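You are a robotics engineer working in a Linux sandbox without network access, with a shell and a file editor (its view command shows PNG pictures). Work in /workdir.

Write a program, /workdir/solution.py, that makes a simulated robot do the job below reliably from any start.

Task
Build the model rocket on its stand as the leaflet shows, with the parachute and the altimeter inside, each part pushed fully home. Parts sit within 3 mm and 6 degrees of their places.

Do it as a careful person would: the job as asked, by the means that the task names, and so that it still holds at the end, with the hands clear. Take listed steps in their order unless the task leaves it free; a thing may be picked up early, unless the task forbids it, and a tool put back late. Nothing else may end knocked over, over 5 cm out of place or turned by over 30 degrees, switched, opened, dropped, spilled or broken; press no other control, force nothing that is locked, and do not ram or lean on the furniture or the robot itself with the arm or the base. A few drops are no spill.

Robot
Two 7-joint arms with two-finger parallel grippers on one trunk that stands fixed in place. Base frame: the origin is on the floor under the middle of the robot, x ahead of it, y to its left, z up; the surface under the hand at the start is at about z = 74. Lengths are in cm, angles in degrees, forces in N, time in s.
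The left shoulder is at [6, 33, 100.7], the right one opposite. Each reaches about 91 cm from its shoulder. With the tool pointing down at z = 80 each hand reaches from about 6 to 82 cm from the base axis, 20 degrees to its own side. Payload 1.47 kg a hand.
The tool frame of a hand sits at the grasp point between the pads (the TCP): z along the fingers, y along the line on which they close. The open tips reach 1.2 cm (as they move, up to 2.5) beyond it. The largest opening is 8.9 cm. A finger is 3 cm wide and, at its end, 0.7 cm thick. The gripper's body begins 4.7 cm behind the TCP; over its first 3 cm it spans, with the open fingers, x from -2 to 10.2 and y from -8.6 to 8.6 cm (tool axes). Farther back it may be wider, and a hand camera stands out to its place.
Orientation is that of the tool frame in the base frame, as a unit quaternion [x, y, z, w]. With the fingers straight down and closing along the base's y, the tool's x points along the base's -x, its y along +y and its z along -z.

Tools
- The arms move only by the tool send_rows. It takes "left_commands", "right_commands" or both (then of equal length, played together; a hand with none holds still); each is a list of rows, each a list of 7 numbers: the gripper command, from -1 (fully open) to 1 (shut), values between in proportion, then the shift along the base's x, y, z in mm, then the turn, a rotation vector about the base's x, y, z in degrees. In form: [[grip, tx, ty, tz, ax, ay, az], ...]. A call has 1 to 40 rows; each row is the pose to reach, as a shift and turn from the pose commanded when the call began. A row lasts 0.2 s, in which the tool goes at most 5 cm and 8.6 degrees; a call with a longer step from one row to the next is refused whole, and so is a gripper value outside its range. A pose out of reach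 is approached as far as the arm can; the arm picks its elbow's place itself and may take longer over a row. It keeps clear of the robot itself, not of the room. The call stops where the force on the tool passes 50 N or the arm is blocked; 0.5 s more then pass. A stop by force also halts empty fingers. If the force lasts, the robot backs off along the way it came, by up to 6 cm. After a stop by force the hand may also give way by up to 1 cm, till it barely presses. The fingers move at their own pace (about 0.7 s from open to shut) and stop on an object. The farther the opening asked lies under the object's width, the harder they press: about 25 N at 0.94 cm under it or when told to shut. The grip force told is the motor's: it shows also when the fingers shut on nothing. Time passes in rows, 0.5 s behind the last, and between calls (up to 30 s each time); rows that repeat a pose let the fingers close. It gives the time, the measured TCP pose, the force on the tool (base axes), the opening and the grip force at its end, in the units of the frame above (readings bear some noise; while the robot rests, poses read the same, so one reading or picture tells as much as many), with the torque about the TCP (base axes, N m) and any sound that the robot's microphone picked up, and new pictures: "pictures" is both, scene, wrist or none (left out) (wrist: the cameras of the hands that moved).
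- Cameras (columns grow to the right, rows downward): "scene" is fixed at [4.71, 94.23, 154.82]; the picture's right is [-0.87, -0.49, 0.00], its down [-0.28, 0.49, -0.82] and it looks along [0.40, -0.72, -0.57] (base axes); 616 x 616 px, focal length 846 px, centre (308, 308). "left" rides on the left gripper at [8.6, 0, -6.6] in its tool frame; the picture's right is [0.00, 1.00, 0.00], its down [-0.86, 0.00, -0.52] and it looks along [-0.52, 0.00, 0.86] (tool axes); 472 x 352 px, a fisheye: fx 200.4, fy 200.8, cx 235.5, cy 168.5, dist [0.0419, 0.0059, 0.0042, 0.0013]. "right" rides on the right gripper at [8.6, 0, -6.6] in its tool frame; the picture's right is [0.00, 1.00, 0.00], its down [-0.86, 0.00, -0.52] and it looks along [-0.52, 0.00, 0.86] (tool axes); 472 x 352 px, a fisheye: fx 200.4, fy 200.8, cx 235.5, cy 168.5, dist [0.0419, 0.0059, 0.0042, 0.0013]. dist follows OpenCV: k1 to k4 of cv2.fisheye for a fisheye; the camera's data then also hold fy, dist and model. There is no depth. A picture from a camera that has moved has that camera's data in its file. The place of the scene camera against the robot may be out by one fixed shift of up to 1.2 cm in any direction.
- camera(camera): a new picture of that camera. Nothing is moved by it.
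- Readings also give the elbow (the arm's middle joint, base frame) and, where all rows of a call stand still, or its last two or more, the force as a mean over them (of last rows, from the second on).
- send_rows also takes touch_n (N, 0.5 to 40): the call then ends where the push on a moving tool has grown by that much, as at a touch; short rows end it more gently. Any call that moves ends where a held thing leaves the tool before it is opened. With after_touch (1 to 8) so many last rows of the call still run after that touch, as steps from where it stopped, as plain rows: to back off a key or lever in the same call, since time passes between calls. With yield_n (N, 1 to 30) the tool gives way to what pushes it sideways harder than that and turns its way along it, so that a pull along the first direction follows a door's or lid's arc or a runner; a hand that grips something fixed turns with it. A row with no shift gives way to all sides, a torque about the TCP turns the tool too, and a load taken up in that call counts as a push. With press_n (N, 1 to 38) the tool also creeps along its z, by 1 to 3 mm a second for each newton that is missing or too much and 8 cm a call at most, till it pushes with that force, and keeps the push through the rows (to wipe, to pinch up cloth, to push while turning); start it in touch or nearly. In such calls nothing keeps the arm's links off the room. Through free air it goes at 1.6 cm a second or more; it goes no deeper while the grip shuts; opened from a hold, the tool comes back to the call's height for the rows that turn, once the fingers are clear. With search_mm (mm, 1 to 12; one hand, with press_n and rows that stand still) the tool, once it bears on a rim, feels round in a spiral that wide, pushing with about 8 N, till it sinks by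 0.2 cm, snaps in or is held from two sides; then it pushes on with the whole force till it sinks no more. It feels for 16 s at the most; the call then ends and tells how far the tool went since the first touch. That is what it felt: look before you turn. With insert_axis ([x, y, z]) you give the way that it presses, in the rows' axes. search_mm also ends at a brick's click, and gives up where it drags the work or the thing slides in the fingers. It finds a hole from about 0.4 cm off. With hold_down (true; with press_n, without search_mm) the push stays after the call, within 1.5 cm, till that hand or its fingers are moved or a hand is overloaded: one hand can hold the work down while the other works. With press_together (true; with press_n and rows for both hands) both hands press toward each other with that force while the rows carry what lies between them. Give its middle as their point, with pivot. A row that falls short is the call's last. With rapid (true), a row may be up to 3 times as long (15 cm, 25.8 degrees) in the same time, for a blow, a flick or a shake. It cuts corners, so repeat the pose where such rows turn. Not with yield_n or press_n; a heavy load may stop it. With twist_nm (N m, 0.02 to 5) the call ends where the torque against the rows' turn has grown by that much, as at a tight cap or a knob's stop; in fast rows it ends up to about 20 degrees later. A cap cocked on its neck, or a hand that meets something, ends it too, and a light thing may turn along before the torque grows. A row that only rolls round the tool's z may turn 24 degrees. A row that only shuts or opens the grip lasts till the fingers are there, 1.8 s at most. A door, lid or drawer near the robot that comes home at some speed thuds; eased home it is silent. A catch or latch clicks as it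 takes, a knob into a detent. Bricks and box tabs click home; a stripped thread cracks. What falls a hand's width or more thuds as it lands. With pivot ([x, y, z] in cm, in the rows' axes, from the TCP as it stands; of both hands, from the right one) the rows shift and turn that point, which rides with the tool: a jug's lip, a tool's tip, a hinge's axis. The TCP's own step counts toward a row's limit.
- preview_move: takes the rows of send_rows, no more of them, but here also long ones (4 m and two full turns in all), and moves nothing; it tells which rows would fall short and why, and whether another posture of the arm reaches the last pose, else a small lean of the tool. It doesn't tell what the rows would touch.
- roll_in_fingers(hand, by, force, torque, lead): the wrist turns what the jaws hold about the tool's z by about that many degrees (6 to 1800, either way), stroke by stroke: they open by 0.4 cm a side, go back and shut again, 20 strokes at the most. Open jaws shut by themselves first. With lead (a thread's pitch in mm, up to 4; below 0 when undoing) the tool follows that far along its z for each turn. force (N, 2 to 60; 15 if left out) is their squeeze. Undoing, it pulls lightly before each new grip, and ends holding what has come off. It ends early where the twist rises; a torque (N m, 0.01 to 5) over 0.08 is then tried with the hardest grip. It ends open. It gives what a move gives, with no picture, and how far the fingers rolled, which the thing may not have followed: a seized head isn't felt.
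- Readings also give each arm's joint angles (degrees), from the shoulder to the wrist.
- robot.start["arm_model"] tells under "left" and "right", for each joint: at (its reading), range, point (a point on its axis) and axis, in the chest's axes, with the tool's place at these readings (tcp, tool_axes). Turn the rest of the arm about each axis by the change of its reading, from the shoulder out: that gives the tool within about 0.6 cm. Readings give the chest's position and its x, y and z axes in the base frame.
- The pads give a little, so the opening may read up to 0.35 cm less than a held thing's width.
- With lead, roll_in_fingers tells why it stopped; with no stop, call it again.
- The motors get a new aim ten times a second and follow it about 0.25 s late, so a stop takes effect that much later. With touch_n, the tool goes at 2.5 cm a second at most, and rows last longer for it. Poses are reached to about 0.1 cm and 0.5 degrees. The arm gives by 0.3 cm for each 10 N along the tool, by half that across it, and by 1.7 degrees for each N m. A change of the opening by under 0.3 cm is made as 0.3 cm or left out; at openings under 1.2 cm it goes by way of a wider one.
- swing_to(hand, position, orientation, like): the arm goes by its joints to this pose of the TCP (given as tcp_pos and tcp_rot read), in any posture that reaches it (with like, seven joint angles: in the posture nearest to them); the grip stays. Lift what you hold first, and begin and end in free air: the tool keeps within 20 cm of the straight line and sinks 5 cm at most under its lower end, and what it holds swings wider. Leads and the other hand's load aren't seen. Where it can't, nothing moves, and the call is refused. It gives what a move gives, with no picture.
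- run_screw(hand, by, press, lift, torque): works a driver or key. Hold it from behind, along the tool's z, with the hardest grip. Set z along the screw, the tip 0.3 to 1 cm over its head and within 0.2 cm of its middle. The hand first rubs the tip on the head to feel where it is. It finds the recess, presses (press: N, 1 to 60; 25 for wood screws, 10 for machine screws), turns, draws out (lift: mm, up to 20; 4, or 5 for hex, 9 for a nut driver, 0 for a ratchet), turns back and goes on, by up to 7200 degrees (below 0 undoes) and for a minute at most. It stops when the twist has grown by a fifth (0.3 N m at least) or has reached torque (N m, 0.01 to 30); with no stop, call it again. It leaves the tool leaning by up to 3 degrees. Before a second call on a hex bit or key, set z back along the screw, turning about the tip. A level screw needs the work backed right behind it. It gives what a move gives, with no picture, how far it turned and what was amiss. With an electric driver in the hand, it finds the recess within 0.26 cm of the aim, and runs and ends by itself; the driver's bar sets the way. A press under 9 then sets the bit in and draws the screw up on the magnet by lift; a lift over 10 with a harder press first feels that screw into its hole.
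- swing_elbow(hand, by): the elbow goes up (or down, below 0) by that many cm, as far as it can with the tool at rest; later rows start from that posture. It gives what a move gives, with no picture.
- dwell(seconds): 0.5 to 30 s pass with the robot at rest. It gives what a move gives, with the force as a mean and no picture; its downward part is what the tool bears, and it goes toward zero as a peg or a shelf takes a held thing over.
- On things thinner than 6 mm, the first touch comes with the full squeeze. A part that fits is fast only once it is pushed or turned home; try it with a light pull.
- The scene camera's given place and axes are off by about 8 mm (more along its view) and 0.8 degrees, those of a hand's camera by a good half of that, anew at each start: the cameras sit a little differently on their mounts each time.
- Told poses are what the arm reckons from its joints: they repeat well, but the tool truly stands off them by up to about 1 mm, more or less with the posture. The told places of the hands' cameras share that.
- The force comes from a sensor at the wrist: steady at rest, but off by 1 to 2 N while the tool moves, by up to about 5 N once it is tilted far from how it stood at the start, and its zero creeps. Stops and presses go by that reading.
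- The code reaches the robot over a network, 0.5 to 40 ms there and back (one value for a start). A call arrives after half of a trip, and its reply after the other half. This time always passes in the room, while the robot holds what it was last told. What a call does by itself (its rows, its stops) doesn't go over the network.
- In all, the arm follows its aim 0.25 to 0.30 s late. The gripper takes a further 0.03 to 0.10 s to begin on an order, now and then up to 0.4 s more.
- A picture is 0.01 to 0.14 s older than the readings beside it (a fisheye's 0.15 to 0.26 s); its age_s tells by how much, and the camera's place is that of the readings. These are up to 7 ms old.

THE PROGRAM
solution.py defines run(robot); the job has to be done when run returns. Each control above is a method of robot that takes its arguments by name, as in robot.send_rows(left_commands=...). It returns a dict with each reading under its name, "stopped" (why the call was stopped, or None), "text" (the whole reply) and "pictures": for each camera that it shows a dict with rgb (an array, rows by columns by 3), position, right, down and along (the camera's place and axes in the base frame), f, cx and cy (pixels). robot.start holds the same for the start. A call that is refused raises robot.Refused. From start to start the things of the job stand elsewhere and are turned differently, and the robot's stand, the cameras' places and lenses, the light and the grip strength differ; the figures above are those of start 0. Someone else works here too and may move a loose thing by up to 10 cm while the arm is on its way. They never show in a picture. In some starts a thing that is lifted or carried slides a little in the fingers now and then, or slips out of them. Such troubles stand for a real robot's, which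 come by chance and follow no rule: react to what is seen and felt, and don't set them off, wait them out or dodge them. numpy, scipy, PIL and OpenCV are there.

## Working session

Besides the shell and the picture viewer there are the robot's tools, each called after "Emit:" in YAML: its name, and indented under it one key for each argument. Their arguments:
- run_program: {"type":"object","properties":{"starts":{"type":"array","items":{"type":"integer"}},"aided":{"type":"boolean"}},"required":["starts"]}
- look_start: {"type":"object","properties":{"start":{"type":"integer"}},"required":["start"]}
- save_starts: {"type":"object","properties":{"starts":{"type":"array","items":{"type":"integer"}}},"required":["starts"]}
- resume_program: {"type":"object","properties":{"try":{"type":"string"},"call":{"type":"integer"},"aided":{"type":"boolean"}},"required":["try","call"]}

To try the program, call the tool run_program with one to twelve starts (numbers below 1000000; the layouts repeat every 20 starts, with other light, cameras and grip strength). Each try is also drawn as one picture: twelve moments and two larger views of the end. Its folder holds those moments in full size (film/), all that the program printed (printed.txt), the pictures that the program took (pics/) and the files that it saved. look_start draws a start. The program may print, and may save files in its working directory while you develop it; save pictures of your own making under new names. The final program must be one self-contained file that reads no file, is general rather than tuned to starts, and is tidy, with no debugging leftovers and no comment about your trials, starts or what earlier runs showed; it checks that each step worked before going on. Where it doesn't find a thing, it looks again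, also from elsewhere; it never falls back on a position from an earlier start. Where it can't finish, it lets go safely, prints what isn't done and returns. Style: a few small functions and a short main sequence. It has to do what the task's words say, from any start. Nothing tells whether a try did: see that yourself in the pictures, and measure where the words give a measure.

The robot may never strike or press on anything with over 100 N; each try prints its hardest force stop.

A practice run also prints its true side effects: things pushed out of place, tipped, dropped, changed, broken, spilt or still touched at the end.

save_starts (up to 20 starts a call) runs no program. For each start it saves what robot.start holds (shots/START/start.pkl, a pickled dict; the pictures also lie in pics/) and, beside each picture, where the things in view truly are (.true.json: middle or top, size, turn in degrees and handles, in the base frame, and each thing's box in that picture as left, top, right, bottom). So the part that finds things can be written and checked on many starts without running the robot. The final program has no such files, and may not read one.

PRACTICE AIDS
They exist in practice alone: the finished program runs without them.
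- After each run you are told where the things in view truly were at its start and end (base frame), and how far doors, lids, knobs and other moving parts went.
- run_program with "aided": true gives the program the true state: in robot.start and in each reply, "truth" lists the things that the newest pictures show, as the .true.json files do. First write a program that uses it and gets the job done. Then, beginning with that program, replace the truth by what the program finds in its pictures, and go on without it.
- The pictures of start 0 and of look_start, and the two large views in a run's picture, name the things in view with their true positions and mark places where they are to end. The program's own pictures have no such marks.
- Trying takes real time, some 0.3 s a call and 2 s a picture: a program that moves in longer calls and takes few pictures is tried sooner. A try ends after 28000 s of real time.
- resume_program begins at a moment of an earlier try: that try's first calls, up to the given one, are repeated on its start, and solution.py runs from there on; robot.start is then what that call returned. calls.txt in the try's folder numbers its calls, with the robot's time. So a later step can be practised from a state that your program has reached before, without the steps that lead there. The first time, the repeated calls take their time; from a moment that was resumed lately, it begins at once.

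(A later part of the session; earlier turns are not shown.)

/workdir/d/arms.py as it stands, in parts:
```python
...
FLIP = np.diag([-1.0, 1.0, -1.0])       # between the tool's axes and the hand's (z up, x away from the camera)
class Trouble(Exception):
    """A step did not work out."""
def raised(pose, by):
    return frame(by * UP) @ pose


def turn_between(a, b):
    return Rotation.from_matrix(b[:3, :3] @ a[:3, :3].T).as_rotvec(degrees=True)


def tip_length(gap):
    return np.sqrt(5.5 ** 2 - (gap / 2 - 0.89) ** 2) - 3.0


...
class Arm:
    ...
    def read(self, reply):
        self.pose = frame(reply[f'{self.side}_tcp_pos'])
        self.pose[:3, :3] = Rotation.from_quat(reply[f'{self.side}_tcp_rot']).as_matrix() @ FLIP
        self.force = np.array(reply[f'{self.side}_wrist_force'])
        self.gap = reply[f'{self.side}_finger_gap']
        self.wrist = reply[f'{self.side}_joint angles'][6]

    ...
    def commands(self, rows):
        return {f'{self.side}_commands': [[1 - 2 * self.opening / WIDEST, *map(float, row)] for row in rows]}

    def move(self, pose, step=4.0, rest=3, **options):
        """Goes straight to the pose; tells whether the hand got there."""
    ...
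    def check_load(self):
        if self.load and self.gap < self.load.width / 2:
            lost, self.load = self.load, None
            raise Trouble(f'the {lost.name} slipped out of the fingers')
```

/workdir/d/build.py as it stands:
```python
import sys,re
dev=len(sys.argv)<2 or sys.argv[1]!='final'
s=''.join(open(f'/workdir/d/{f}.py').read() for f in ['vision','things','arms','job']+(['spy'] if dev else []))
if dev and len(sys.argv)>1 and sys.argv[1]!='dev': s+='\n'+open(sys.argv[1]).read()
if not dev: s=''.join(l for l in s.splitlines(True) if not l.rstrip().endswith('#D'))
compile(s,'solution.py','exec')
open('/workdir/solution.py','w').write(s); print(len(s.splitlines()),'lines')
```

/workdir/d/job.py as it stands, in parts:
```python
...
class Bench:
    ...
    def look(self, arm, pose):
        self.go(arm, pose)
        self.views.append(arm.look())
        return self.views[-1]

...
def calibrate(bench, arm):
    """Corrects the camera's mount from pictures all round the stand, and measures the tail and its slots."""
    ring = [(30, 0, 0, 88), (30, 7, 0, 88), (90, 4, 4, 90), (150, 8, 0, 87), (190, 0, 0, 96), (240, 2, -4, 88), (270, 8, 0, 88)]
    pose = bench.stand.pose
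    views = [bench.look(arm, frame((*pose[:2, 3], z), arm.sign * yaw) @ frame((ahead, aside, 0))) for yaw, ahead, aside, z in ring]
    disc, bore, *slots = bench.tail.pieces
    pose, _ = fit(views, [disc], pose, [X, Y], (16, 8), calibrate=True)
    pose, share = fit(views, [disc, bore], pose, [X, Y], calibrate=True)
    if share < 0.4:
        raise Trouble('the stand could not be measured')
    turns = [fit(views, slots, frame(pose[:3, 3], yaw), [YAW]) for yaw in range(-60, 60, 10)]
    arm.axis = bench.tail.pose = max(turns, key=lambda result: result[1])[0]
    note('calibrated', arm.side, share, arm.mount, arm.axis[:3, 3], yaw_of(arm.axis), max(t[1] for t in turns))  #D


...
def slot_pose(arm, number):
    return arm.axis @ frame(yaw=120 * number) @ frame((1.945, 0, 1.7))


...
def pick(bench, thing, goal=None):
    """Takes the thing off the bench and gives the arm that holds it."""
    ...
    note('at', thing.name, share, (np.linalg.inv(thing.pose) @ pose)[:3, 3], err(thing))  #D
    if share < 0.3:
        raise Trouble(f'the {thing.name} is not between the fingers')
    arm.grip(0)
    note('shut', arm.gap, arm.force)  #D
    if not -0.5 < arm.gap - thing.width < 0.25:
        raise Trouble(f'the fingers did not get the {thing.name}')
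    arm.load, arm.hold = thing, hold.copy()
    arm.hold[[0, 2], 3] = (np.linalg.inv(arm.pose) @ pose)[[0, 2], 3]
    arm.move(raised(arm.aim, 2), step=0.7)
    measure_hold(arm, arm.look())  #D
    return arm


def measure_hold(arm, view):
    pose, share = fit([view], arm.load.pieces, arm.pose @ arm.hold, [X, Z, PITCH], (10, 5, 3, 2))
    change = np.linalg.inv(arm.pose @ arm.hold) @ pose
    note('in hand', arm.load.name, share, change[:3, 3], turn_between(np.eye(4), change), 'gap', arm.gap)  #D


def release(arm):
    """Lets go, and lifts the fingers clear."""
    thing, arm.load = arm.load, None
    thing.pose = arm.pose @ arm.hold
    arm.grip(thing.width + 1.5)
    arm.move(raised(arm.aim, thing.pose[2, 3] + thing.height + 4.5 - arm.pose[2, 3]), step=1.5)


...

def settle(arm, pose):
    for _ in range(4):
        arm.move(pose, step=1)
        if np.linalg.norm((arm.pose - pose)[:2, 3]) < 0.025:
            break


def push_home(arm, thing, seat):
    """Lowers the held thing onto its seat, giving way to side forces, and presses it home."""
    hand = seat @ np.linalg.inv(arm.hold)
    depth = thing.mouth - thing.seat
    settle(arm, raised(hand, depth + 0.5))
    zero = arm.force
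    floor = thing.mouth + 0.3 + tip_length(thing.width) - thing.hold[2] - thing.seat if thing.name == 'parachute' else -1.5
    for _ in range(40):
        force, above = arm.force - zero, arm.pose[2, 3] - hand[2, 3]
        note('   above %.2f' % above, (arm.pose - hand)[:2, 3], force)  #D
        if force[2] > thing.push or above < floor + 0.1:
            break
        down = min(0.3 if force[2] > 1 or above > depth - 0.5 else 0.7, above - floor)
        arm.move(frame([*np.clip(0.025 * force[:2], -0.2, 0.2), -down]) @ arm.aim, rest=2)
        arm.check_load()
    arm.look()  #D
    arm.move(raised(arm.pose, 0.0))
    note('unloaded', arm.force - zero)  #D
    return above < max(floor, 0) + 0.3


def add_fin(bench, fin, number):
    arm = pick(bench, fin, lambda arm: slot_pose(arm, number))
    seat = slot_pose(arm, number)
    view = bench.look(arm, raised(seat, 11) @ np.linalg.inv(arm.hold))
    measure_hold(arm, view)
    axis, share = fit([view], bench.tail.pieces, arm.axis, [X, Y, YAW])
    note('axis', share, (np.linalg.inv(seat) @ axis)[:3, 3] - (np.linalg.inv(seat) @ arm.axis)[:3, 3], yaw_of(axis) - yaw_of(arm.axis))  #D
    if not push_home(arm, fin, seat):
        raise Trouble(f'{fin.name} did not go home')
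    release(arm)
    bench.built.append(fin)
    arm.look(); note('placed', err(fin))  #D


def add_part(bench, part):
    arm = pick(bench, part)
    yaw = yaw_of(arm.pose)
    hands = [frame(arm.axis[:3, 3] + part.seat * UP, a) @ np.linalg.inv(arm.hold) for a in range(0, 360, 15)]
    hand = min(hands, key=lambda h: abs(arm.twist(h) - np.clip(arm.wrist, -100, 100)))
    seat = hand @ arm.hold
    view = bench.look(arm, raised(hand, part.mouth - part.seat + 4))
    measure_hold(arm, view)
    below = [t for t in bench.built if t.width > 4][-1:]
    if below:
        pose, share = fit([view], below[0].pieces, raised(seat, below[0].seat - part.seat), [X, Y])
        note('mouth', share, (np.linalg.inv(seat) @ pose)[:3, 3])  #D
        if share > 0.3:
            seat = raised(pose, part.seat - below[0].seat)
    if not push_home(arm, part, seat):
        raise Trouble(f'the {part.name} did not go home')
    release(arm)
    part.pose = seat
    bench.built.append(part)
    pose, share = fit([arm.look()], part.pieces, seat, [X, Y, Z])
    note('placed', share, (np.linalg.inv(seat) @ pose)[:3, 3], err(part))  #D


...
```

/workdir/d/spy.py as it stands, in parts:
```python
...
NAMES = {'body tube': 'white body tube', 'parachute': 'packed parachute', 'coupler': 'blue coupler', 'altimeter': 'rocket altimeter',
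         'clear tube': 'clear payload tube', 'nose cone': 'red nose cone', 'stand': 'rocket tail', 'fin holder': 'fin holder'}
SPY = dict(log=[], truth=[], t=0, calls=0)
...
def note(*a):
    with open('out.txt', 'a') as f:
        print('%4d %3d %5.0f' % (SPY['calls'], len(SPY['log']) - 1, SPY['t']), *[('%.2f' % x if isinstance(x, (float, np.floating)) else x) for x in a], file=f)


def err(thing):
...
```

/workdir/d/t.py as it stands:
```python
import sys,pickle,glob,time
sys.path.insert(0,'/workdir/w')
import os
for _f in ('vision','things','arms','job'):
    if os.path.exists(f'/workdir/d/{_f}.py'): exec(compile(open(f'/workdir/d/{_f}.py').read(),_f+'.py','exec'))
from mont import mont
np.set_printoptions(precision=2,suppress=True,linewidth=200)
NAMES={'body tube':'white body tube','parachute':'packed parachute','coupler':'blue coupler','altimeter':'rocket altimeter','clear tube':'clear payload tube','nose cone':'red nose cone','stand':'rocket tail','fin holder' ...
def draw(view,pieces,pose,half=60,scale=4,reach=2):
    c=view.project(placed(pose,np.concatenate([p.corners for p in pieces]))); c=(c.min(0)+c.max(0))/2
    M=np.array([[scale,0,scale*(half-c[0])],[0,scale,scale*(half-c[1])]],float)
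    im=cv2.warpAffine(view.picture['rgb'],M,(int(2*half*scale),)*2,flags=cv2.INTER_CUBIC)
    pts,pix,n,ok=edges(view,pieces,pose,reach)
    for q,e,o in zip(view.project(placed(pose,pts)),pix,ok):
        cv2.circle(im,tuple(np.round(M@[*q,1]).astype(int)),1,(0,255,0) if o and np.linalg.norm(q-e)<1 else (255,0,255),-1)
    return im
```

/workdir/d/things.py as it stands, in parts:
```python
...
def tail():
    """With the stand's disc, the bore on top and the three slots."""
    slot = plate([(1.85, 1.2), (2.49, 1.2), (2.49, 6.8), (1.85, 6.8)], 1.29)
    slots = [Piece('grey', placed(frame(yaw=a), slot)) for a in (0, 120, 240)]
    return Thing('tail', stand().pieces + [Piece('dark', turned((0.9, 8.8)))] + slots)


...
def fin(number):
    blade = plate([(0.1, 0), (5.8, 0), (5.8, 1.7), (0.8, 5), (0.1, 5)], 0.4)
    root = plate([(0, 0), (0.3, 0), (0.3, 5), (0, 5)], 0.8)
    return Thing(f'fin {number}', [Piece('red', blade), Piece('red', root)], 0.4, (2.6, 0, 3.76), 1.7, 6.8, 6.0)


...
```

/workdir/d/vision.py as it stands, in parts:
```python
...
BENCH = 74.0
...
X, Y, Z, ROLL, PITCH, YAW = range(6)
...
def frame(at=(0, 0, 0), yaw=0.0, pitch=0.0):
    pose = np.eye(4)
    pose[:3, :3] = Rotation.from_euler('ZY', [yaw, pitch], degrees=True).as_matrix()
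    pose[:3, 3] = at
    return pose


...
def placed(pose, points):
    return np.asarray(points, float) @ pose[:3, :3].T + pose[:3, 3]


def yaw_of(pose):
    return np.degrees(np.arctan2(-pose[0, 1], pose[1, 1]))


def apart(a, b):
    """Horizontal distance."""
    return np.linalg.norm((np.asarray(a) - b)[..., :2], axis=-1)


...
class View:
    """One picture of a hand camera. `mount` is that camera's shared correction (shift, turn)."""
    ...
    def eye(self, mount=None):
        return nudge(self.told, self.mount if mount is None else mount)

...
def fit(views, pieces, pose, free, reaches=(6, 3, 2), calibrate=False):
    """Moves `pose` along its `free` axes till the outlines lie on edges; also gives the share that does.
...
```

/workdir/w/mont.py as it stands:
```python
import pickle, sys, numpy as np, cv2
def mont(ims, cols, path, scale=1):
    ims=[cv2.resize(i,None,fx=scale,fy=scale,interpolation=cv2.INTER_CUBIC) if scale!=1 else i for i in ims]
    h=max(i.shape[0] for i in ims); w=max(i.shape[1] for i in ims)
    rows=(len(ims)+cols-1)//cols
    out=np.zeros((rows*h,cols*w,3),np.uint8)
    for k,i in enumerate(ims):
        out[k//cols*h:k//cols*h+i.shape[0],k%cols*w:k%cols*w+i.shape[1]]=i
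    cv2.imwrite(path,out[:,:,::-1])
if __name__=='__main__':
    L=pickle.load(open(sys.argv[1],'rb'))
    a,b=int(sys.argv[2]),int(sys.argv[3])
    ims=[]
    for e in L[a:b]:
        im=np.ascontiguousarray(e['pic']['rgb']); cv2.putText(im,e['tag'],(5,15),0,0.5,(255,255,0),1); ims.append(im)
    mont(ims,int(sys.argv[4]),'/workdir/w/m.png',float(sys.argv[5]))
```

View /workdir/w/m.png

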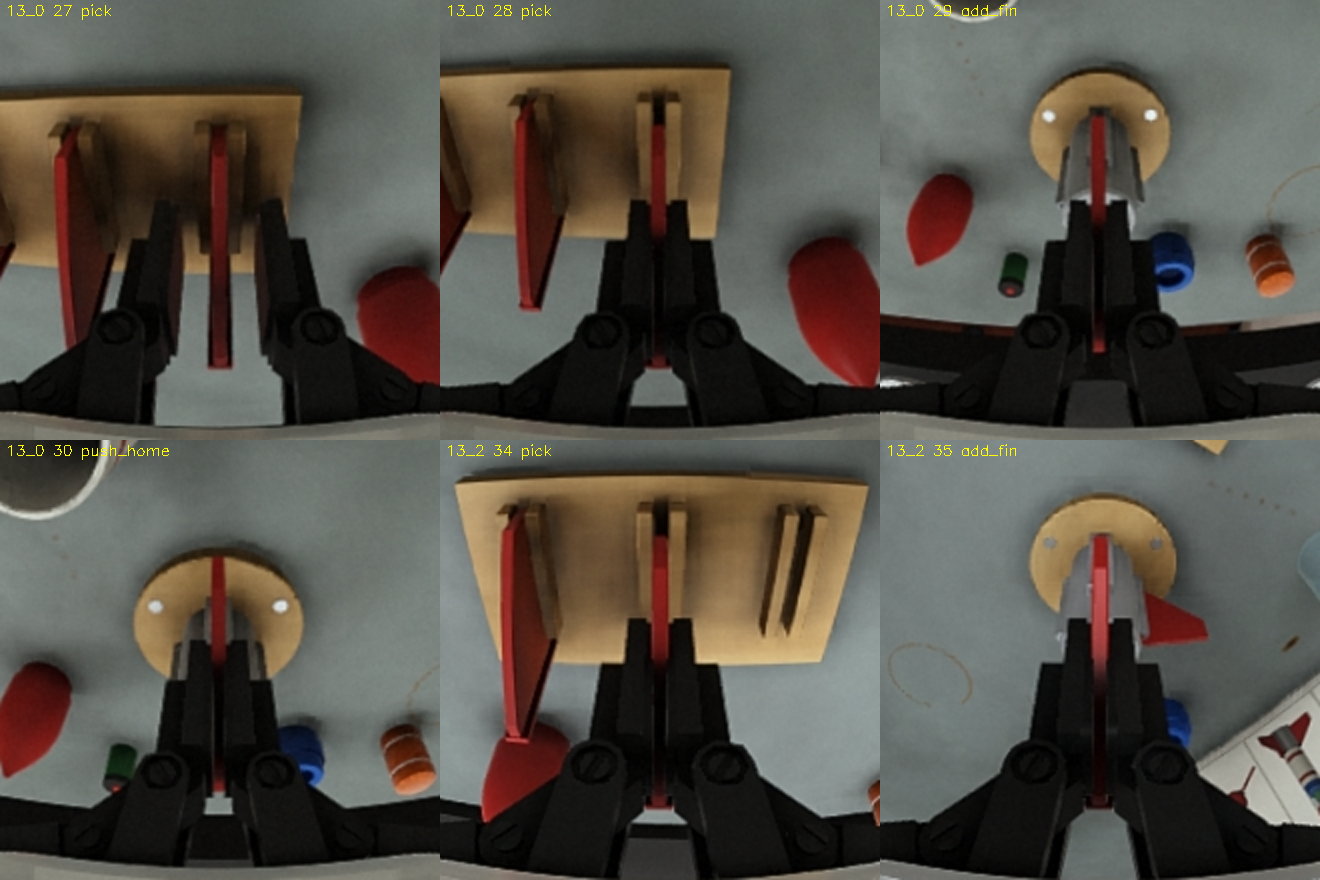

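```bash
cd /workdir; cat >> d/spy.py <<'E'


def held(arm):
    thing = arm.load
    c = placed(arm.pose @ arm.hold, (thing.corners.min(0) + thing.corners.max(0)) / 2)
    ts = [t for t in SPY['truth'] if t['name'] == NAMES.get(thing.name, 'rocket fin')]
    t = min(ts, key=lambda t: np.linalg.norm(t['centre'] - c))
    return 'TRUE %s tilt %s' % ((t['centre'] - c) @ (arm.pose @ arm.hold)[:3, :3], t['tilt'])
E
sed -i "s/turn_between(np.eye(4), change), 'gap', arm.gap)  #D/turn_between(np.eye(4), change), 'gap', arm.gap, held(arm))  #D/" d/job.py
cat > d/x1.py <<'E'
def add_fin(bench, fin, number):
    arm = pick(bench, fin, lambda arm: slot_pose(arm, number))
    seat = slot_pose(arm, number)
    view = bench.look(arm, raised(seat, 11) @ np.linalg.inv(arm.hold))
    measure_hold(arm, view)
    arm.axis, share = fit([view], bench.tail.pieces, arm.axis, [X, Y, YAW])
    seat = slot_pose(arm, number)
    inv = np.linalg.inv(arm.hold)
    def at(x, y, z): return seat @ frame((x, y, z)) @ inv
    def where(): return (np.linalg.inv(seat) @ arm.pose @ arm.hold)[:3, 3]
    def F(): return (arm.force - zero) @ seat[:3, :3]
    settle(arm, at(0.6, 0, 6.0)); zero = arm.force
    for x in np.arange(0.5, -0.6, -0.07):
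        arm.move(at(x, 0, 6.0), rest=2); note('  x %.2f' % x, where(), F())
        if F()[0] > 2: break
    x0 = where()[0]
    for dx, dy in [(0, 0), (0.05, 0), (0.1, 0), (0.15, 0), (0.2, 0), (0.25,0), (0.05, 0.06), (0.05, 0.12), (0.05, 0.18), (0.05, -0.06), (0.05, -0.12), (0.05, -0.18)]:
        settle(arm, at(x0 + dx, dy, 5.6)); a = where()
        arm.move(at(x0 + dx, dy, 4.6), step=0.3); note('try', dx, dy, a, where(), F())
        arm.move(at(x0 + dx, dy, 5.6), step=0.5)
    view = arm.look(); measure_hold(arm, view)
    settle(arm, at(x0 + 0.2, 0.15, 5.2))
    r = arm.robot.send_rows(**arm.commands([np.zeros(6)] * 2), press_n=8, search_mm=3); arm.read(r); note('search', where(), F())
    view = arm.look(); measure_hold(arm, view)
    raise Trouble('end')
E
python3 d/build.py d/x1.py
```

```text
871 lines
```

Emit:
run_program:
  starts: [2,3]
  aided: true

```text
start 2: the program ran to its end; ended at 295 s after 197 calls; force stops 0; side effects: rkt fin2 is still touched; picture: runs/014_start2/film.png
truly, at the start (base frame, cm): rocket fin middle [40.3, 19.7, 77.3], turned 3.0 degrees; rocket fin middle [40.5, 15.2, 77.3], turned 3.0 degrees; rocket fin middle [40.8, 10.7, 77.3], turned 3.0 degrees; white body tube middle [53.8, 17.0, 78.5], turned 5.0 degrees; packed parachute middle [23.7, -2.2, 76.4], turned 126.0 degrees; blue coupler middle [55.0, -11.3, 75.7], turned -21.0 degrees; rocket altimeter middle [45.4, 27.3, 75.7], turned -119.0 degrees; clear payload tube middle [55.9, 7.3, 76.8], turned 168.0 degrees; red nose cone middle [29.2, 21.5, 77.8], turned -5.0 degrees; folded teal t-shirt middle [38.8, 49.8, 77.1], turned -89.0 degrees; rocket tail middle [43.1, -1.0, 79.0], turned -90.0 degrees; folded teal t-shirt middle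 [39.1, 50.2, 75.0], turned -91.0 degrees; fin holder middle [40.4, 15.2, 74.9], turned -87.0 degrees
truly, at the end (base frame, cm): rocket fin middle [40.3, 19.7, 77.3], turned 3.0 degrees; rocket fin middle [40.5, 15.2, 77.3], turned 3.0 degrees; rocket fin middle [47.7, -1.0, 78.2], turned 0.0 degrees; white body tube middle [53.8, 17.0, 78.5], turned 5.0 degrees; packed parachute middle [23.7, -2.2, 76.4], turned 126.0 degrees; blue coupler middle [55.0, -11.3, 75.7], turned -21.0 degrees; rocket altimeter middle [45.4, 27.3, 75.7], turned -119.0 degrees; clear payload tube middle [55.9, 7.3, 76.8], turned 168.0 degrees; red nose cone middle [29.2, 21.5, 77.8], turned -5.0 degrees; rocket tail middle [43.1, -1.0, 79.0], turned -91.0 degrees; fin holder middle [40.4, 15.3, 74.9], turned -87.0 degrees; rocket leaflet middle [74.0, 0.8, 87.3], turned -95.0 degrees; folded teal t-shirt middle [38.8, 49.8, 77.1], turned -89.0 degrees; folded teal t-shirt middle [39.1, 50.2, 75.0], turned -91.0 degrees
Not done: end

start 3: the program ran to its end; ended at 246 s after 169 calls; force stops 0; side effects: rkt fin2 is still touched; picture: runs/014_start3/film.png
truly, at the start (base frame, cm): rocket fin middle [35.1, 16.4, 77.3], turned 9.0 degrees; rocket fin middle [35.8, 12.0, 77.3], turned 9.0 degrees; rocket fin middle [36.6, 7.6, 77.3], turned 9.0 degrees; white body tube middle [43.3, -23.3, 78.5], turned 64.0 degrees; packed parachute middle [32.5, -7.3, 76.4], turned -129.0 degrees; blue coupler middle [55.9, -20.2, 75.7], turned -139.0 degrees; rocket altimeter middle [61.1, -12.0, 75.7], turned 79.0 degrees; clear payload tube middle [32.9, -17.8, 76.8], turned -108.0 degrees; red nose cone middle [59.6, 6.6, 77.8], turned 18.0 degrees; rocket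 tail middle [48.1, -11.0, 79.0], turned -90.0 degrees; fin holder middle [35.7, 12.0, 74.9], turned -81.0 degrees; folded teal t-shirt middle [43.8, 39.8, 77.1], turned -89.0 degrees; folded teal t-shirt middle [44.1, 40.2, 75.0], turned -91.0 degrees; rocket leaflet middle [77.6, -13.2, 87.3], turned -91.0 degrees
truly, at the end (base frame, cm): rocket fin middle [35.1, 16.4, 77.3], turned 9.0 degrees; rocket fin middle [35.8, 12.0, 77.3], turned 9.0 degrees; rocket fin middle [52.7, -10.9, 78.3], turned -1.0 degrees; white body tube middle [43.3, -23.3, 78.5], turned 64.0 degrees; packed parachute middle [32.5, -7.3, 76.4], turned -129.0 degrees; blue coupler middle [55.9, -20.2, 75.7], turned -139.0 degrees; rocket altimeter middle [61.1, -12.0, 75.7], turned 79.0 degrees; clear payload tube middle [32.9, -17.8, 76.8], turned -108.0 degrees; red nose cone middle [59.6, 6.6, 77.8], turned 18.0 degrees; rocket tail middle [48.1, -11.0, 79.0], turned -87.0 degrees; rocket leaflet middle [77.6, -13.2, 87.3], turned -91.0 degrees; fin holder middle [35.7, 11.9, 74.9], turned -81.0 degrees
Not done: end
```

```bash
cd /workdir; for s in 2 3; do echo == $s; sed -n '/grasp fin/,$p' runs/014_start$s/out.txt | cut -c1-190 ; done
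```

```text
== 2
  96  25   139 grasp fin 1 right yaw -176.99 lean 1.00 cost 3.64 room 0.63
  99  26   150 follow fin 1 moved 0.15 err [-0.12  0.1  -0.1 ] true [40.4, 15.2, 74.9] tilt 0
 102  27   154 at fin 1 0.84 [ 0.01 -0.06  0.  ] err [-0.16  0.11  0.  ] true [40.8, 10.7, 77.3] tilt 0
 103  27   156 shut 0.41 [ 0.  -0.5  0. ]
 105  28   158 in hand fin 1 0.40 [-0.    0.   -0.25] [-0.   -2.67  0.  ] gap 0.41 TRUE [ 0.16 -0.03 -0.03] tilt 0
 109  29   162 in hand fin 1 0.44 [-0.05  0.   -0.15] [ 0.   -2.17 -0.  ] gap 0.41 TRUE [ 0.07 -0.07 -0.05] tilt 1
 114  29   170   x 0.50 [ 0.53 -0.05  6.02] [-0.1 -0.   0.1]
 115  29   171   x 0.43 [0.41 0.02 6.03] [0. 0. 0.]
 116  29   172   x 0.36 [0.41 0.02 6.02] [ 0.  -0.1  0. ]
 117  29   173   x 0.29 [ 0.31 -0.09  6.02] [ 0.1 -0.1 -0.2]
 118  29   174   x 0.22 [0.2  0.03 6.03] [ 0.2 -0.2  0.4]
 119  29   176   x 0.15 [ 0.19 -0.01  6.02] [0.2 0.  0. ]
 120  29   177   x 0.08 [0.03 0.05 6.01] [ 0.4 -0.1  0. ]
 121  29   178   x 0.01 [0.03 0.04 6.01] [ 0.2 -0.1 -0.1]
 122  29   179   x -0.06 [-0.03  0.01  6.  ] [ 0.2  0.  -0.4]
 123  29   180   x -0.13 [-0.04 -0.04  6.02] [2.5 0.7 0.1]
 128  29   187 try 0 0 [-0.03  0.06  5.61] [-0.04 -0.02  4.52] [ 0.3 -0.1  0.1]
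 134  29   196 try 0.05 0 [-0.01 -0.    5.59] [0.02 0.03 4.59] [ 0.2  0.  -0.4]
 137  29   202 try 0.10 0 [ 0.07 -0.    5.62] [0.08 0.05 4.57] [-0.3 -0.  -0.1]
 143  29   211 try 0.15 0 [ 0.12 -0.02  5.61] [0.1  0.01 4.6 ] [-0.2 -0.  -0.1]
 149  29   220 try 0.20 0 [0.18 0.08 5.59] [ 0.1  -0.06  4.61] [-0.1  0.1  0. ]
 153  29   226 try 0.25 0 [0.24 0.   5.57] [0.31 0.09 5.11] [-1.1 -1.9  8.9]
 159  29   235 try 0.05 0.06 [0.04 0.08 5.6 ] [-0.02  0.04  4.62] [ 0.  -0.1  0.1]
 165  29   244 try 0.05 0.12 [-0.03  0.09  5.59] [0.15 0.22 5.09] [-1.  -1.9  9.2]
 171  29   253 try 0.05 0.18 [-0.02  0.17  5.63] [0.09 0.27 5.1 ] [-0.3 -1.1  8.3]
 176  29   261 try 0.05 -0.06 [ 0.03 -0.07  5.6 ] [-0.   -0.03  4.62] [ 0.  -0.1  0.1]
 182  29   270 try 0.05 -0.12 [ 0.04 -0.1   5.62] [-0.01 -0.16  4.57] [ 0.1 -0.1  0.2]
 187  29   277 try 0.05 -0.18 [ 0.01 -0.19  5.59] [ 0.04 -0.16  4.6 ] [ 0.2 -0.1  0. ]
 189  30   279 in hand fin 1 0.26 [-1.63  0.   -1.47] [ -0.   -23.46   0.  ] gap 0.41 TRUE [ 0.09  0.03 -0.08] tilt 0
 194  30   294    >> send_rows ['the right tool went since the first touch: [-0.16, -0.29, -5.02]', 'stopped in row 2 (right hand): it sank and bears again, or is held from two side
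 194  30   294 search [ 0.06 -0.06  0.08] [-0.2 -0.   0.2]
 195  31   294 in hand fin 1 0.39 [ 0.03  0.   -0.18] [-0.   -3.23 -0.  ] gap 0.41 TRUE [ 0.16 -0.01 -0.07] tilt 1
 195  31   294 TROUBLE end
 197  33   294 NoneType: None

== 3
  64  17    83 grasp fin 1 left yaw -170.84 lean 1.00 cost 3.72 room 0.63
  67  18   100 follow fin 1 moved 0.05 err [ 0.12 -0.11 -0.1 ] true [35.7, 12.0, 74.9] tilt 0
  70  19   104 at fin 1 0.80 [ 0.09 -0.05  0.  ] err [ 0.11 -0.12  0.  ] true [36.6, 7.6, 77.3] tilt 0
  71  19   106 shut 0.41 [0.  0.1 0.4]
  73  20   108 in hand fin 1 0.16 [-0.2   0.   -0.05] [ 0.    0.12 -0.  ] gap 0.41 TRUE [-0.18  0.03  0.  ] tilt 0
  77  21   112 in hand fin 1 0.39 [-0.15  0.   -0.08] [ 0.   -0.41  0.  ] gap 0.41 TRUE [-0.2   0.01 -0.03] tilt 0
  82  21   120   x 0.50 [0.55 0.03 6.02] [-0.1 -0.   0. ]
  83  21   121   x 0.43 [ 0.4  -0.04  5.97] [-0.1  0.1 -0.2]
  84  21   122   x 0.36 [ 0.38 -0.02  6.04] [-0.   0.1  0. ]
  85  21   123   x 0.29 [0.24 0.03 5.95] [0.2 0.2 0. ]
  86  21   124   x 0.22 [0.24 0.03 5.95] [-0.11  0.4  -0.2 ]
  87  21   126   x 0.15 [ 0.22 -0.    6.05] [ 0.1  0.2 -0.1]
  88  21   127   x 0.08 [ 0.08 -0.06  6.02] [-0.   0.2  0.1]
  89  21   128   x 0.01 [ 0.06 -0.02  6.06] [1.39 0.82 0.  ]
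  90  21   129   x -0.06 [ 0.07 -0.03  6.03] [3.1  0.05 0.4 ]
  95  21   136 try 0 0 [0.05 0.03 5.59] [ 0.15 -0.1   5.1 ] [-0.01  0.9   6.4 ]
 101  21   145 try 0.05 0 [0.15 0.07 5.67] [ 0.25 -0.06  5.43] [-1.04  2.78 10.5 ]
 107  21   154 try 0.10 0 [0.2  0.   5.57] [ 0.31 -0.1   5.43] [-0.63  1.69 10.1 ]
 113  21   163 try 0.15 0 [ 0.24 -0.02  5.58] [ 0.31 -0.08  5.41] [-0.42  0.99  8.8 ]
 119  21   172 try 0.20 0 [0.25 0.05 5.66] [ 0.39 -0.08  5.38] [-1.44  2.28 10.4 ]
 125  21   182 try 0.25 0 [0.33 0.02 5.63] [ 0.42 -0.09  5.37] [-1.53  2.08 10.3 ]
 131  21   191 try 0.05 0.06 [0.12 0.05 5.59] [0.14 0.02 4.62] [ 0.19  0.4  -0.2 ]
 137  21   199 try 0.05 0.12 [0.15 0.13 5.63] [0.08 0.08 4.58] [-0.   0.2  0.1]
 141  21   206 try 0.05 0.18 [0.13 0.19 5.58] [0.11 0.13 4.61] [-0.   0.2 -0.1]
 147  21   215 try 0.05 -0.06 [ 0.13 -0.    5.62] [ 0.2  -0.19  5.34] [-1.54  2.58 10.5 ]
 153  21   224 try 0.05 -0.12 [ 0.08 -0.11  5.61] [ 0.17 -0.22  5.33] [-1.13  1.88  9.3 ]
 159  21   233 try 0.05 -0.18 [ 0.15 -0.19  5.6 ] [ 0.16 -0.32  5.32] [-0.62  1.49  8.8 ]
 161  22   235 in hand fin 1 0.23 [-0.24  0.   -0.41] [-0.   -0.83  0.  ] gap 0.41 TRUE [-0.19  0.07 -0.2 ] tilt 1
 166  22   246    >> send_rows ['the left tool went since the first touch: [-0.03, 0.08, -5.02]', 'stopped in row 2 (left hand): it sank and bears again, or is held from two sides; 
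 166  22   246 search [0.21 0.24 0.31] [-0.   0.2 -0.1]
 167  23   246 in hand fin 1 0.16 [-0.19  0.   -0.35] [-0.   -1.26 -0.  ] gap 0.41 TRUE [-0.24  0.06 -0.19] tilt 0
 167  23   246 TROUBLE end
 169  25   246 NoneType: None
```

```bash
cd /workdir; cat >> d/t.py <<'E'
def load(n,s): return pickle.load(open(f'/workdir/runs/{n:03d}_start{s}/log.pkl','rb'))
def vw(e): return View(e['pic'],e['mount'])
def hp(e):
    P=frame(e['pos']); P[:3,:3]=Rotation.from_quat(e['quat']).as_matrix()@FLIP; return P
E
cat > d/t14.py <<'E'
from t import *
import re
ims=[]
for n,s,k in ((14,3,21),(14,2,29),(13,2,35),(13,10,31)):
    L=load(n,s); e=L[k]; v=vw(e); T=tail()
    line=[l for l in open(f'/workdir/runs/{n:03d}_start{s}/out.txt') if 'calibrated '+e['side'] in l][0]
    a=[float(x) for x in line.split('] [')[1].replace(']',' ').split()]; A=frame(a[:3],a[3]); H=hp(e)
    P,sh=fit([v],T.pieces,A,[X,Y,YAW]); Q,sh2=fit([v],T.pieces[:1],A,[X,Y])
    F,sh3=fit([v],fin(1).pieces,H@np.linalg.inv(frame((2.6,0,3.76),180)),[Y],(3,2))
    I=np.linalg.inv(H)
    print(n,s,'cal',(I@A)[:3,3],a[3],'fit',(I@P)[:3,3],yaw_of(P),sh,'disc',(I@Q)[:3,3],sh2,'fin',(I@F)[:3,3],sh3,[ (t['centre'],t['yaw']) for t in e['truth'] if 'tail' in t['name']])
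    ims.append(draw(v,T.pieces,P,50,7))
mont(ims,2,'/workdir/w/m.png')
E
cd d; python3 t14.py
```

```text
14 3 cal [  4.42   0.01 -16.44] 0.28 fit [  4.45   0.05 -16.44] -0.8842651539883167 0.375 disc [  4.45   0.04 -16.44] 0.7818181818181819 fin [ 2.6   0.03 -3.76] 0.4391891891891892 [([48.1, -11.0, 79.0], -90.0)]
14 2 cal [  4.4    0.06 -16.52] -0.11 fit [  4.44   0.06 -16.52] -0.05347290270463808 0.36477987421383645 disc [  4.44   0.06 -16.52] 0.7909090909090909 fin [ 2.6  -0.01 -3.76] 0.4064516129032258 [([43.1, -1.0, 79.0], -90.0)]
13 2 cal [  4.44   0.08 -16.43] -0.01 fit [  4.47   0.1  -16.43] -0.7071693917385764 0.3710691823899371 disc [  4.47   0.1  -16.43] 0.7363636363636363 fin [ 2.6  -0.12 -3.76] 0.34868421052631576 [([43.0, -1.0, 79.0], -88.0)]
13 10 cal [  4.4   -0.05 -16.5 ] -0.37 fit [  4.4  -0.1 -16.5] 1.3010312680645937 0.4174454828660436 disc [  4.4   -0.07 -16.5 ] 0.7272727272727273 fin [ 2.6   0.02 -3.76] 0.24183006535947713 [([48.1, -11.0, 79.0], -89.0)]
```

View /workdir/w/m.png

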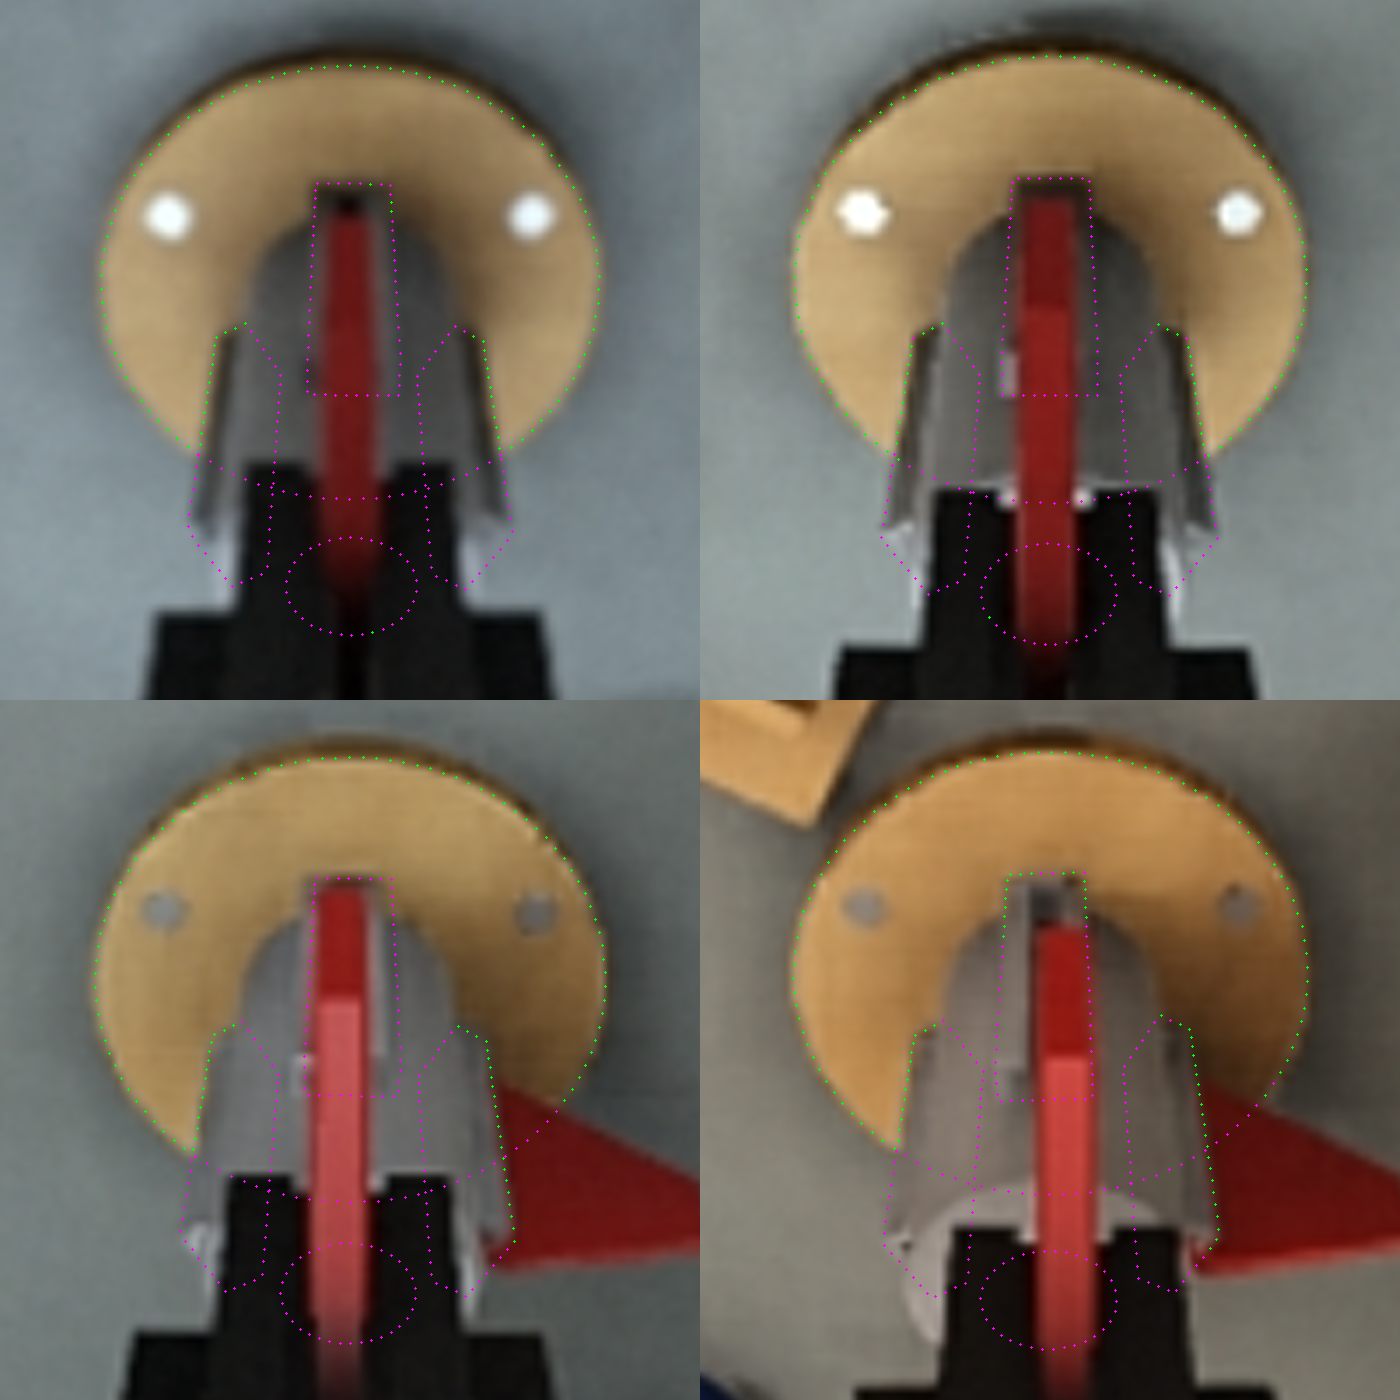

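```bash
cd /workdir; python3 - <<'E'
s=open('d/job.py').read()
a=s.index("def measure_hold"); b=s.index("def release")
s=s[:a]+'''def measure_hold(arm, view):
    before = arm.pose @ arm.hold
    fin = 'fin' in arm.load.name
    pose, share = fit([view], arm.load.pieces, before, [Y] if fin else [X, Y, Z], (3, 2) if fin else (12, 6, 3, 2))
    p2, s2 = fit([view], arm.load.pieces, pose, [X, Y, Z, PITCH], (4, 2))  #D
    note('in hand', arm.load.name, share, (np.linalg.inv(before) @ pose)[:3, 3], s2, (np.linalg.inv(before) @ p2)[:3, 3], turn_between(np.eye(4), np.linalg.inv(before) @ p2)[1], 'gap', arm.gap, held(arm))  #D
    if share > (0.15 if fin else 0.3):
        arm.hold = np.linalg.inv(arm.pose) @ pose


'''+s[b:]
s=s.replace("    measure_hold(arm, arm.look())  #D\n    return arm","    arm.look(); note('lifted', held(arm))  #D\n    return arm")
s=s.replace("    measure_hold(arm, arm.look())  #D\n    arm.move(raised(hand, -0.5)","    measure_hold(arm, arm.look())\n    arm.move(raised(hand, -0.5)")
s=s.replace("    arm.hold[[0, 2], 3] = (np.linalg.inv(arm.pose) @ pose)[[0, 2], 3]\n","    arm.hold[[0, 2], 3] = (np.linalg.inv(arm.pose) @ (thing.pose if thing in bench.fins else pose))[[0, 2], 3]\n")
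a=s.index("def settle"); b=s.index("def add_part")
s=s[:a]+'''def settle(arm, pose):
    """Brings the held thing to the pose, as closely as the arm can."""
    for _ in range(3):
        arm.move(pose @ np.linalg.inv(arm.hold), step=1)
        if apart((arm.pose @ arm.hold)[:3, 3], pose[:3, 3]) < 0.04:
            break


def lower(arm, height, push, zero):
    """Lowers the held thing, giving way to side forces, till it is at `height` or bears `push`; gives its height."""
    for _ in range(25):
        force, left = arm.force - zero, (arm.pose @ arm.hold)[2, 3] - height
        note('      z %.2f' % (arm.pose @ arm.hold)[2, 3], (arm.pose @ arm.hold)[:2, 3], force)  #D
        if force[2] > push or left < 0.1:
            break
        arm.move(frame([*np.clip(0.025 * force[:2], -0.2, 0.2), -min(0.3 if force[2] > 1 else 0.5, left)]) @ arm.aim, rest=2)
        arm.check_load()
    return (arm.pose @ arm.hold)[2, 3]


def push_home(arm, thing, seat):
    """Lowers the held thing onto its seat, feeling for the opening if it meets the rim, and presses it home."""
    settle(arm, raised(seat, thing.mouth - thing.seat + 0.7))
    zero, home = arm.force, seat[2, 3]
    if thing.name == 'parachute':
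        floor = BENCH + thing.mouth + 0.3 + tip_length(thing.width) + arm.hold[2, 3]
        return lower(arm, floor, 3, zero) < floor + 0.3
    for _ in range(2):
        if lower(arm, home - 1.5, 3.5, zero) < (home + BENCH + thing.mouth) / 2:
            break
        arm.move(raised(arm.pose, 0.1))
        arm.read(arm.robot.send_rows(**arm.commands([np.zeros(6)] * 2), press_n=8, search_mm=3))
        arm.aim = arm.pose
    height = lower(arm, home - 1.5, thing.push, zero)
    arm.look(); note('home', height - home, held(arm))  #D
    arm.move(raised(arm.aim, height - (arm.aim @ arm.hold)[2, 3]))
    note('unloaded', arm.force - zero)  #D
    return height < (home + BENCH + thing.mouth) / 2


def add_fin(bench, fin, number):
    arm = pick(bench, fin, lambda arm: slot_pose(arm, number))
    view = bench.look(arm, slot_pose(arm, number) @ frame((-10.5, 0, 13.5), 180))
    measure_hold(arm, view)
    axis, share = fit([view], bench.tail.pieces, arm.axis, [X, Y, YAW])
    note('axis', share, (np.linalg.inv(arm.axis @ frame(yaw=120 * number)) @ axis)[:3, 3], yaw_of(axis), [t['yaw'] + 90 for t in SPY['truth'] if 'tail' in t['name']])  #D
    arm.axis = frame(arm.axis[:3, 3], yaw_of(axis))
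    seat = slot_pose(arm, number)
    arm.move(seat @ frame((1.0, 0, 9.5)) @ np.linalg.inv(arm.hold), rest=0)
    settle(arm, seat @ frame((1.0, 0, 6.3)))
    if arm.move(seat @ frame((-1.0, 0, 6.3)) @ np.linalg.inv(arm.hold), step=0.08, touch_n=2.5):
        raise Trouble(f'{fin.name} did not meet the tail')
    offset = (np.linalg.inv(seat) @ arm.pose @ arm.hold)[0, 3] + 0.05
    arm.hold = arm.hold @ frame((-offset, 0, 0))
    arm.look(); note('shoulder', offset, arm.force, held(arm))  #D
    if not push_home(arm, fin, seat):
        raise Trouble(f'{fin.name} did not go home')
    release(arm)
    bench.built.append(fin)
    arm.look(); note('placed', err(fin))  #D


'''+s[b:]
open('d/job.py','w').write(s)
E
python3 d/build.py
```

```text
869 lines
```

Emit:
run_program:
  starts: [0,2,3,10]
  aided: true

```text
start 0: the program ran to its end; ended at 200 s after 152 calls; force stops 0; side effects: none; picture: runs/015_start0/film.png
truly, at the start (base frame, cm): rocket fin middle [54.6, 33.1, 77.3], turned -1.0 degrees; rocket fin middle [54.5, 28.6, 77.3], turned -1.0 degrees; rocket fin middle [54.5, 24.1, 77.3], turned -1.0 degrees; white body tube middle [64.9, 8.5, 78.5], turned 90.0 degrees; packed parachute middle [57.6, -4.2, 76.4], turned -96.0 degrees; blue coupler middle [41.5, -1.3, 75.7], turned 0.0 degrees; rocket altimeter middle [59.5, 11.6, 75.7], turned 178.0 degrees; clear payload tube middle [53.8, -16.8, 76.8], turned -74.0 degrees; red nose cone middle [47.5, 15.7, 77.8], turned -16.0 degrees; rocket tail middle [53.1, 4.0, 79.0], turned -90.0 degrees; fin holder middle [54.4, 28.7, 74.9], turned -91.0 degrees; folded teal t-shirt middle [48.8, 54.8, 77.1], turned -89.0 degrees; folded teal t-shirt middle [49.1, 55.2,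 75.0], turned -91.0 degrees; rocket leaflet middle [83.7, -1.8, 87.3], turned -85.0 degrees
truly, at the end (base frame, cm): rocket fin middle [54.6, 33.2, 77.3], turned -1.0 degrees; rocket fin middle [54.6, 28.7, 77.3], turned -1.0 degrees; rocket fin middle [57.6, 4.0, 78.2], turned 0.0 degrees; white body tube middle [64.9, 8.5, 78.5], turned 90.0 degrees; packed parachute middle [41.1, -10.0, 76.4], turned -111.0 degrees; blue coupler middle [41.5, -1.3, 75.7], turned 0.0 degrees; rocket altimeter middle [39.9, 11.5, 75.7], turned 133.0 degrees; clear payload tube middle [53.8, -16.8, 76.8], turned -74.0 degrees; red nose cone middle [47.5, 15.7, 77.8], turned -16.0 degrees; fin holder middle [54.4, 28.7, 74.9], turned -91.0 degrees; rocket tail middle [53.0, 4.0, 79.0], turned -90.0 degrees; folded teal t-shirt middle [48.8, 54.8, 77.1], turned -89.0 degrees; folded teal t-shirt middle [49.1, 55.2, 75.0], turned -91.0 degrees; rocket leaflet middle [83.7, -1.8, 87.3], turned -85.0 degrees
Not done: the fin 2 slipped out of the fingers

start 2: the program ran to its end; ended at 95 s after 64 calls; force stops 0; side effects: none; picture: runs/015_start2/film.png
truly, at the start (base frame, cm): rocket fin middle [40.3, 19.7, 77.3], turned 3.0 degrees; rocket fin middle [40.5, 15.2, 77.3], turned 3.0 degrees; rocket fin middle [40.8, 10.7, 77.3], turned 3.0 degrees; white body tube middle [53.8, 17.0, 78.5], turned 5.0 degrees; packed parachute middle [23.7, -2.2, 76.4], turned 126.0 degrees; blue coupler middle [55.0, -11.3, 75.7], turned -21.0 degrees; rocket altimeter middle [45.4, 27.3, 75.7], turned -119.0 degrees; clear payload tube middle [55.9, 7.3, 76.8], turned 168.0 degrees; red nose cone middle [29.2, 21.5, 77.8], turned -5.0 degrees; folded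 teal t-shirt middle [38.8, 49.8, 77.1], turned -89.0 degrees; rocket tail middle [43.1, -1.0, 79.0], turned -90.0 degrees; folded teal t-shirt middle [39.1, 50.2, 75.0], turned -91.0 degrees; fin holder middle [40.4, 15.2, 74.9], turned -87.0 degrees
truly, at the end (base frame, cm): rocket fin middle [40.3, 19.7, 77.3], turned 3.0 degrees; rocket fin middle [40.8, 10.7, 77.3], turned 3.0 degrees; white body tube middle [53.8, 17.0, 78.5], turned 5.0 degrees; packed parachute middle [23.7, -2.2, 76.4], turned 126.0 degrees; blue coupler middle [55.0, -11.3, 75.7], turned -21.0 degrees; rocket altimeter middle [45.4, 27.3, 75.7], turned -119.0 degrees; clear payload tube middle [55.9, 7.3, 76.8], turned 168.0 degrees; rocket tail middle [43.1, -1.0, 79.0], turned -90.0 degrees; fin holder middle [40.4, 15.2, 74.9], turned -87.0 degrees; rocket leaflet middle [74.0, 0.8, 87.3], turned -95.0 degrees
Not done: there is no way to take the fin 1

start 3: the program ran to its end; ended at 462 s after 359 calls; force stops 0; side effects: none; picture: runs/015_start3/film.png
truly, at the start (base frame, cm): rocket fin middle [35.1, 16.4, 77.3], turned 9.0 degrees; rocket fin middle [35.8, 12.0, 77.3], turned 9.0 degrees; rocket fin middle [36.6, 7.6, 77.3], turned 9.0 degrees; white body tube middle [43.3, -23.3, 78.5], turned 64.0 degrees; packed parachute middle [32.5, -7.3, 76.4], turned -129.0 degrees; blue coupler middle [55.9, -20.2, 75.7], turned -139.0 degrees; rocket altimeter middle [61.1, -12.0, 75.7], turned 79.0 degrees; clear payload tube middle [32.9, -17.8, 76.8], turned -108.0 degrees; red nose cone middle [59.6, 6.6, 77.8], turned 18.0 degrees; rocket tail middle [48.1, -11.0, 79.0], turned -90.0 degrees; fin holder middle [35.7, 12.0, 74.9], turned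 -81.0 degrees; folded teal t-shirt middle [43.8, 39.8, 77.1], turned -89.0 degrees; folded teal t-shirt middle [44.1, 40.2, 75.0], turned -91.0 degrees; rocket leaflet middle [77.6, -13.2, 87.3], turned -91.0 degrees
truly, at the end (base frame, cm): rocket fin middle [45.3, -15.1, 78.2], turned -121.0 degrees; rocket fin middle [45.4, -6.7, 78.2], turned 119.0 degrees; rocket fin middle [52.6, -11.0, 78.2], turned -1.0 degrees; white body tube middle [47.8, -10.9, 85.3], turned 81.0 degrees; blue coupler middle [47.8, -10.9, 90.3], turned -122.0 degrees; rocket altimeter middle [47.8, -10.8, 92.7], turned 95.0 degrees; clear payload tube middle [47.8, -10.8, 93.8], turned -109.0 degrees; red nose cone middle [47.8, -10.8, 99.2], turned 16.0 degrees; folded teal t-shirt middle [43.8, 39.8, 77.1], turned -89.0 degrees; folded teal t-shirt middle [44.1, 40.2, 75.0], turned -91.0 degrees
done

start 10: the program ran to its end; ended at 476 s after 370 calls; force stops 0; side effects: none; picture: runs/015_start10/film.png
truly, at the start (base frame, cm): rocket fin middle [38.5, 0.6, 77.3], turned 2.0 degrees; rocket fin middle [38.6, -3.9, 77.3], turned 2.0 degrees; rocket fin middle [38.8, -8.4, 77.3], turned 2.0 degrees; white body tube middle [53.3, -1.0, 78.5], turned -84.0 degrees; packed parachute middle [53.1, -20.6, 76.4], turned 26.0 degrees; blue coupler middle [46.1, -26.4, 75.7], turned -115.0 degrees; rocket altimeter middle [55.2, -10.3, 75.7], turned 171.0 degrees; clear payload tube middle [39.9, -33.9, 76.8], turned -121.0 degrees; red nose cone middle [30.8, 19.6, 77.8], turned 46.0 degrees; rocket tail middle [48.1, -11.0, 79.0], turned -90.0 degrees; fin holder middle [38.5, -3.9, 74.9], turned -88.0 degrees; folded teal t-shirt middle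 [43.8, 39.8, 77.1], turned -89.0 degrees; rocket leaflet middle [79.0, -19.8, 87.3], turned -78.0 degrees; folded teal t-shirt middle [44.1, 40.2, 75.0], turned -91.0 degrees
truly, at the end (base frame, cm): rocket fin middle [45.4, -15.2, 78.2], turned -119.0 degrees; rocket fin middle [44.4, -5.1, 77.1], turned 117.0 degrees; rocket fin middle [52.6, -10.9, 78.2], turned 1.0 degrees; white body tube middle [47.7, -10.9, 85.3], turned -99.0 degrees; blue coupler middle [47.7, -11.0, 90.3], turned -84.0 degrees; rocket altimeter middle [47.7, -10.9, 92.7], turned -114.0 degrees; clear payload tube middle [47.7, -11.0, 93.8], turned -91.0 degrees; red nose cone middle [47.7, -11.0, 99.2], turned 3.0 degrees; folded teal t-shirt middle [43.8, 39.8, 77.1], turned -89.0 degrees; folded teal t-shirt middle [44.1, 40.2, 75.0], turned -91.0 degrees
done
```

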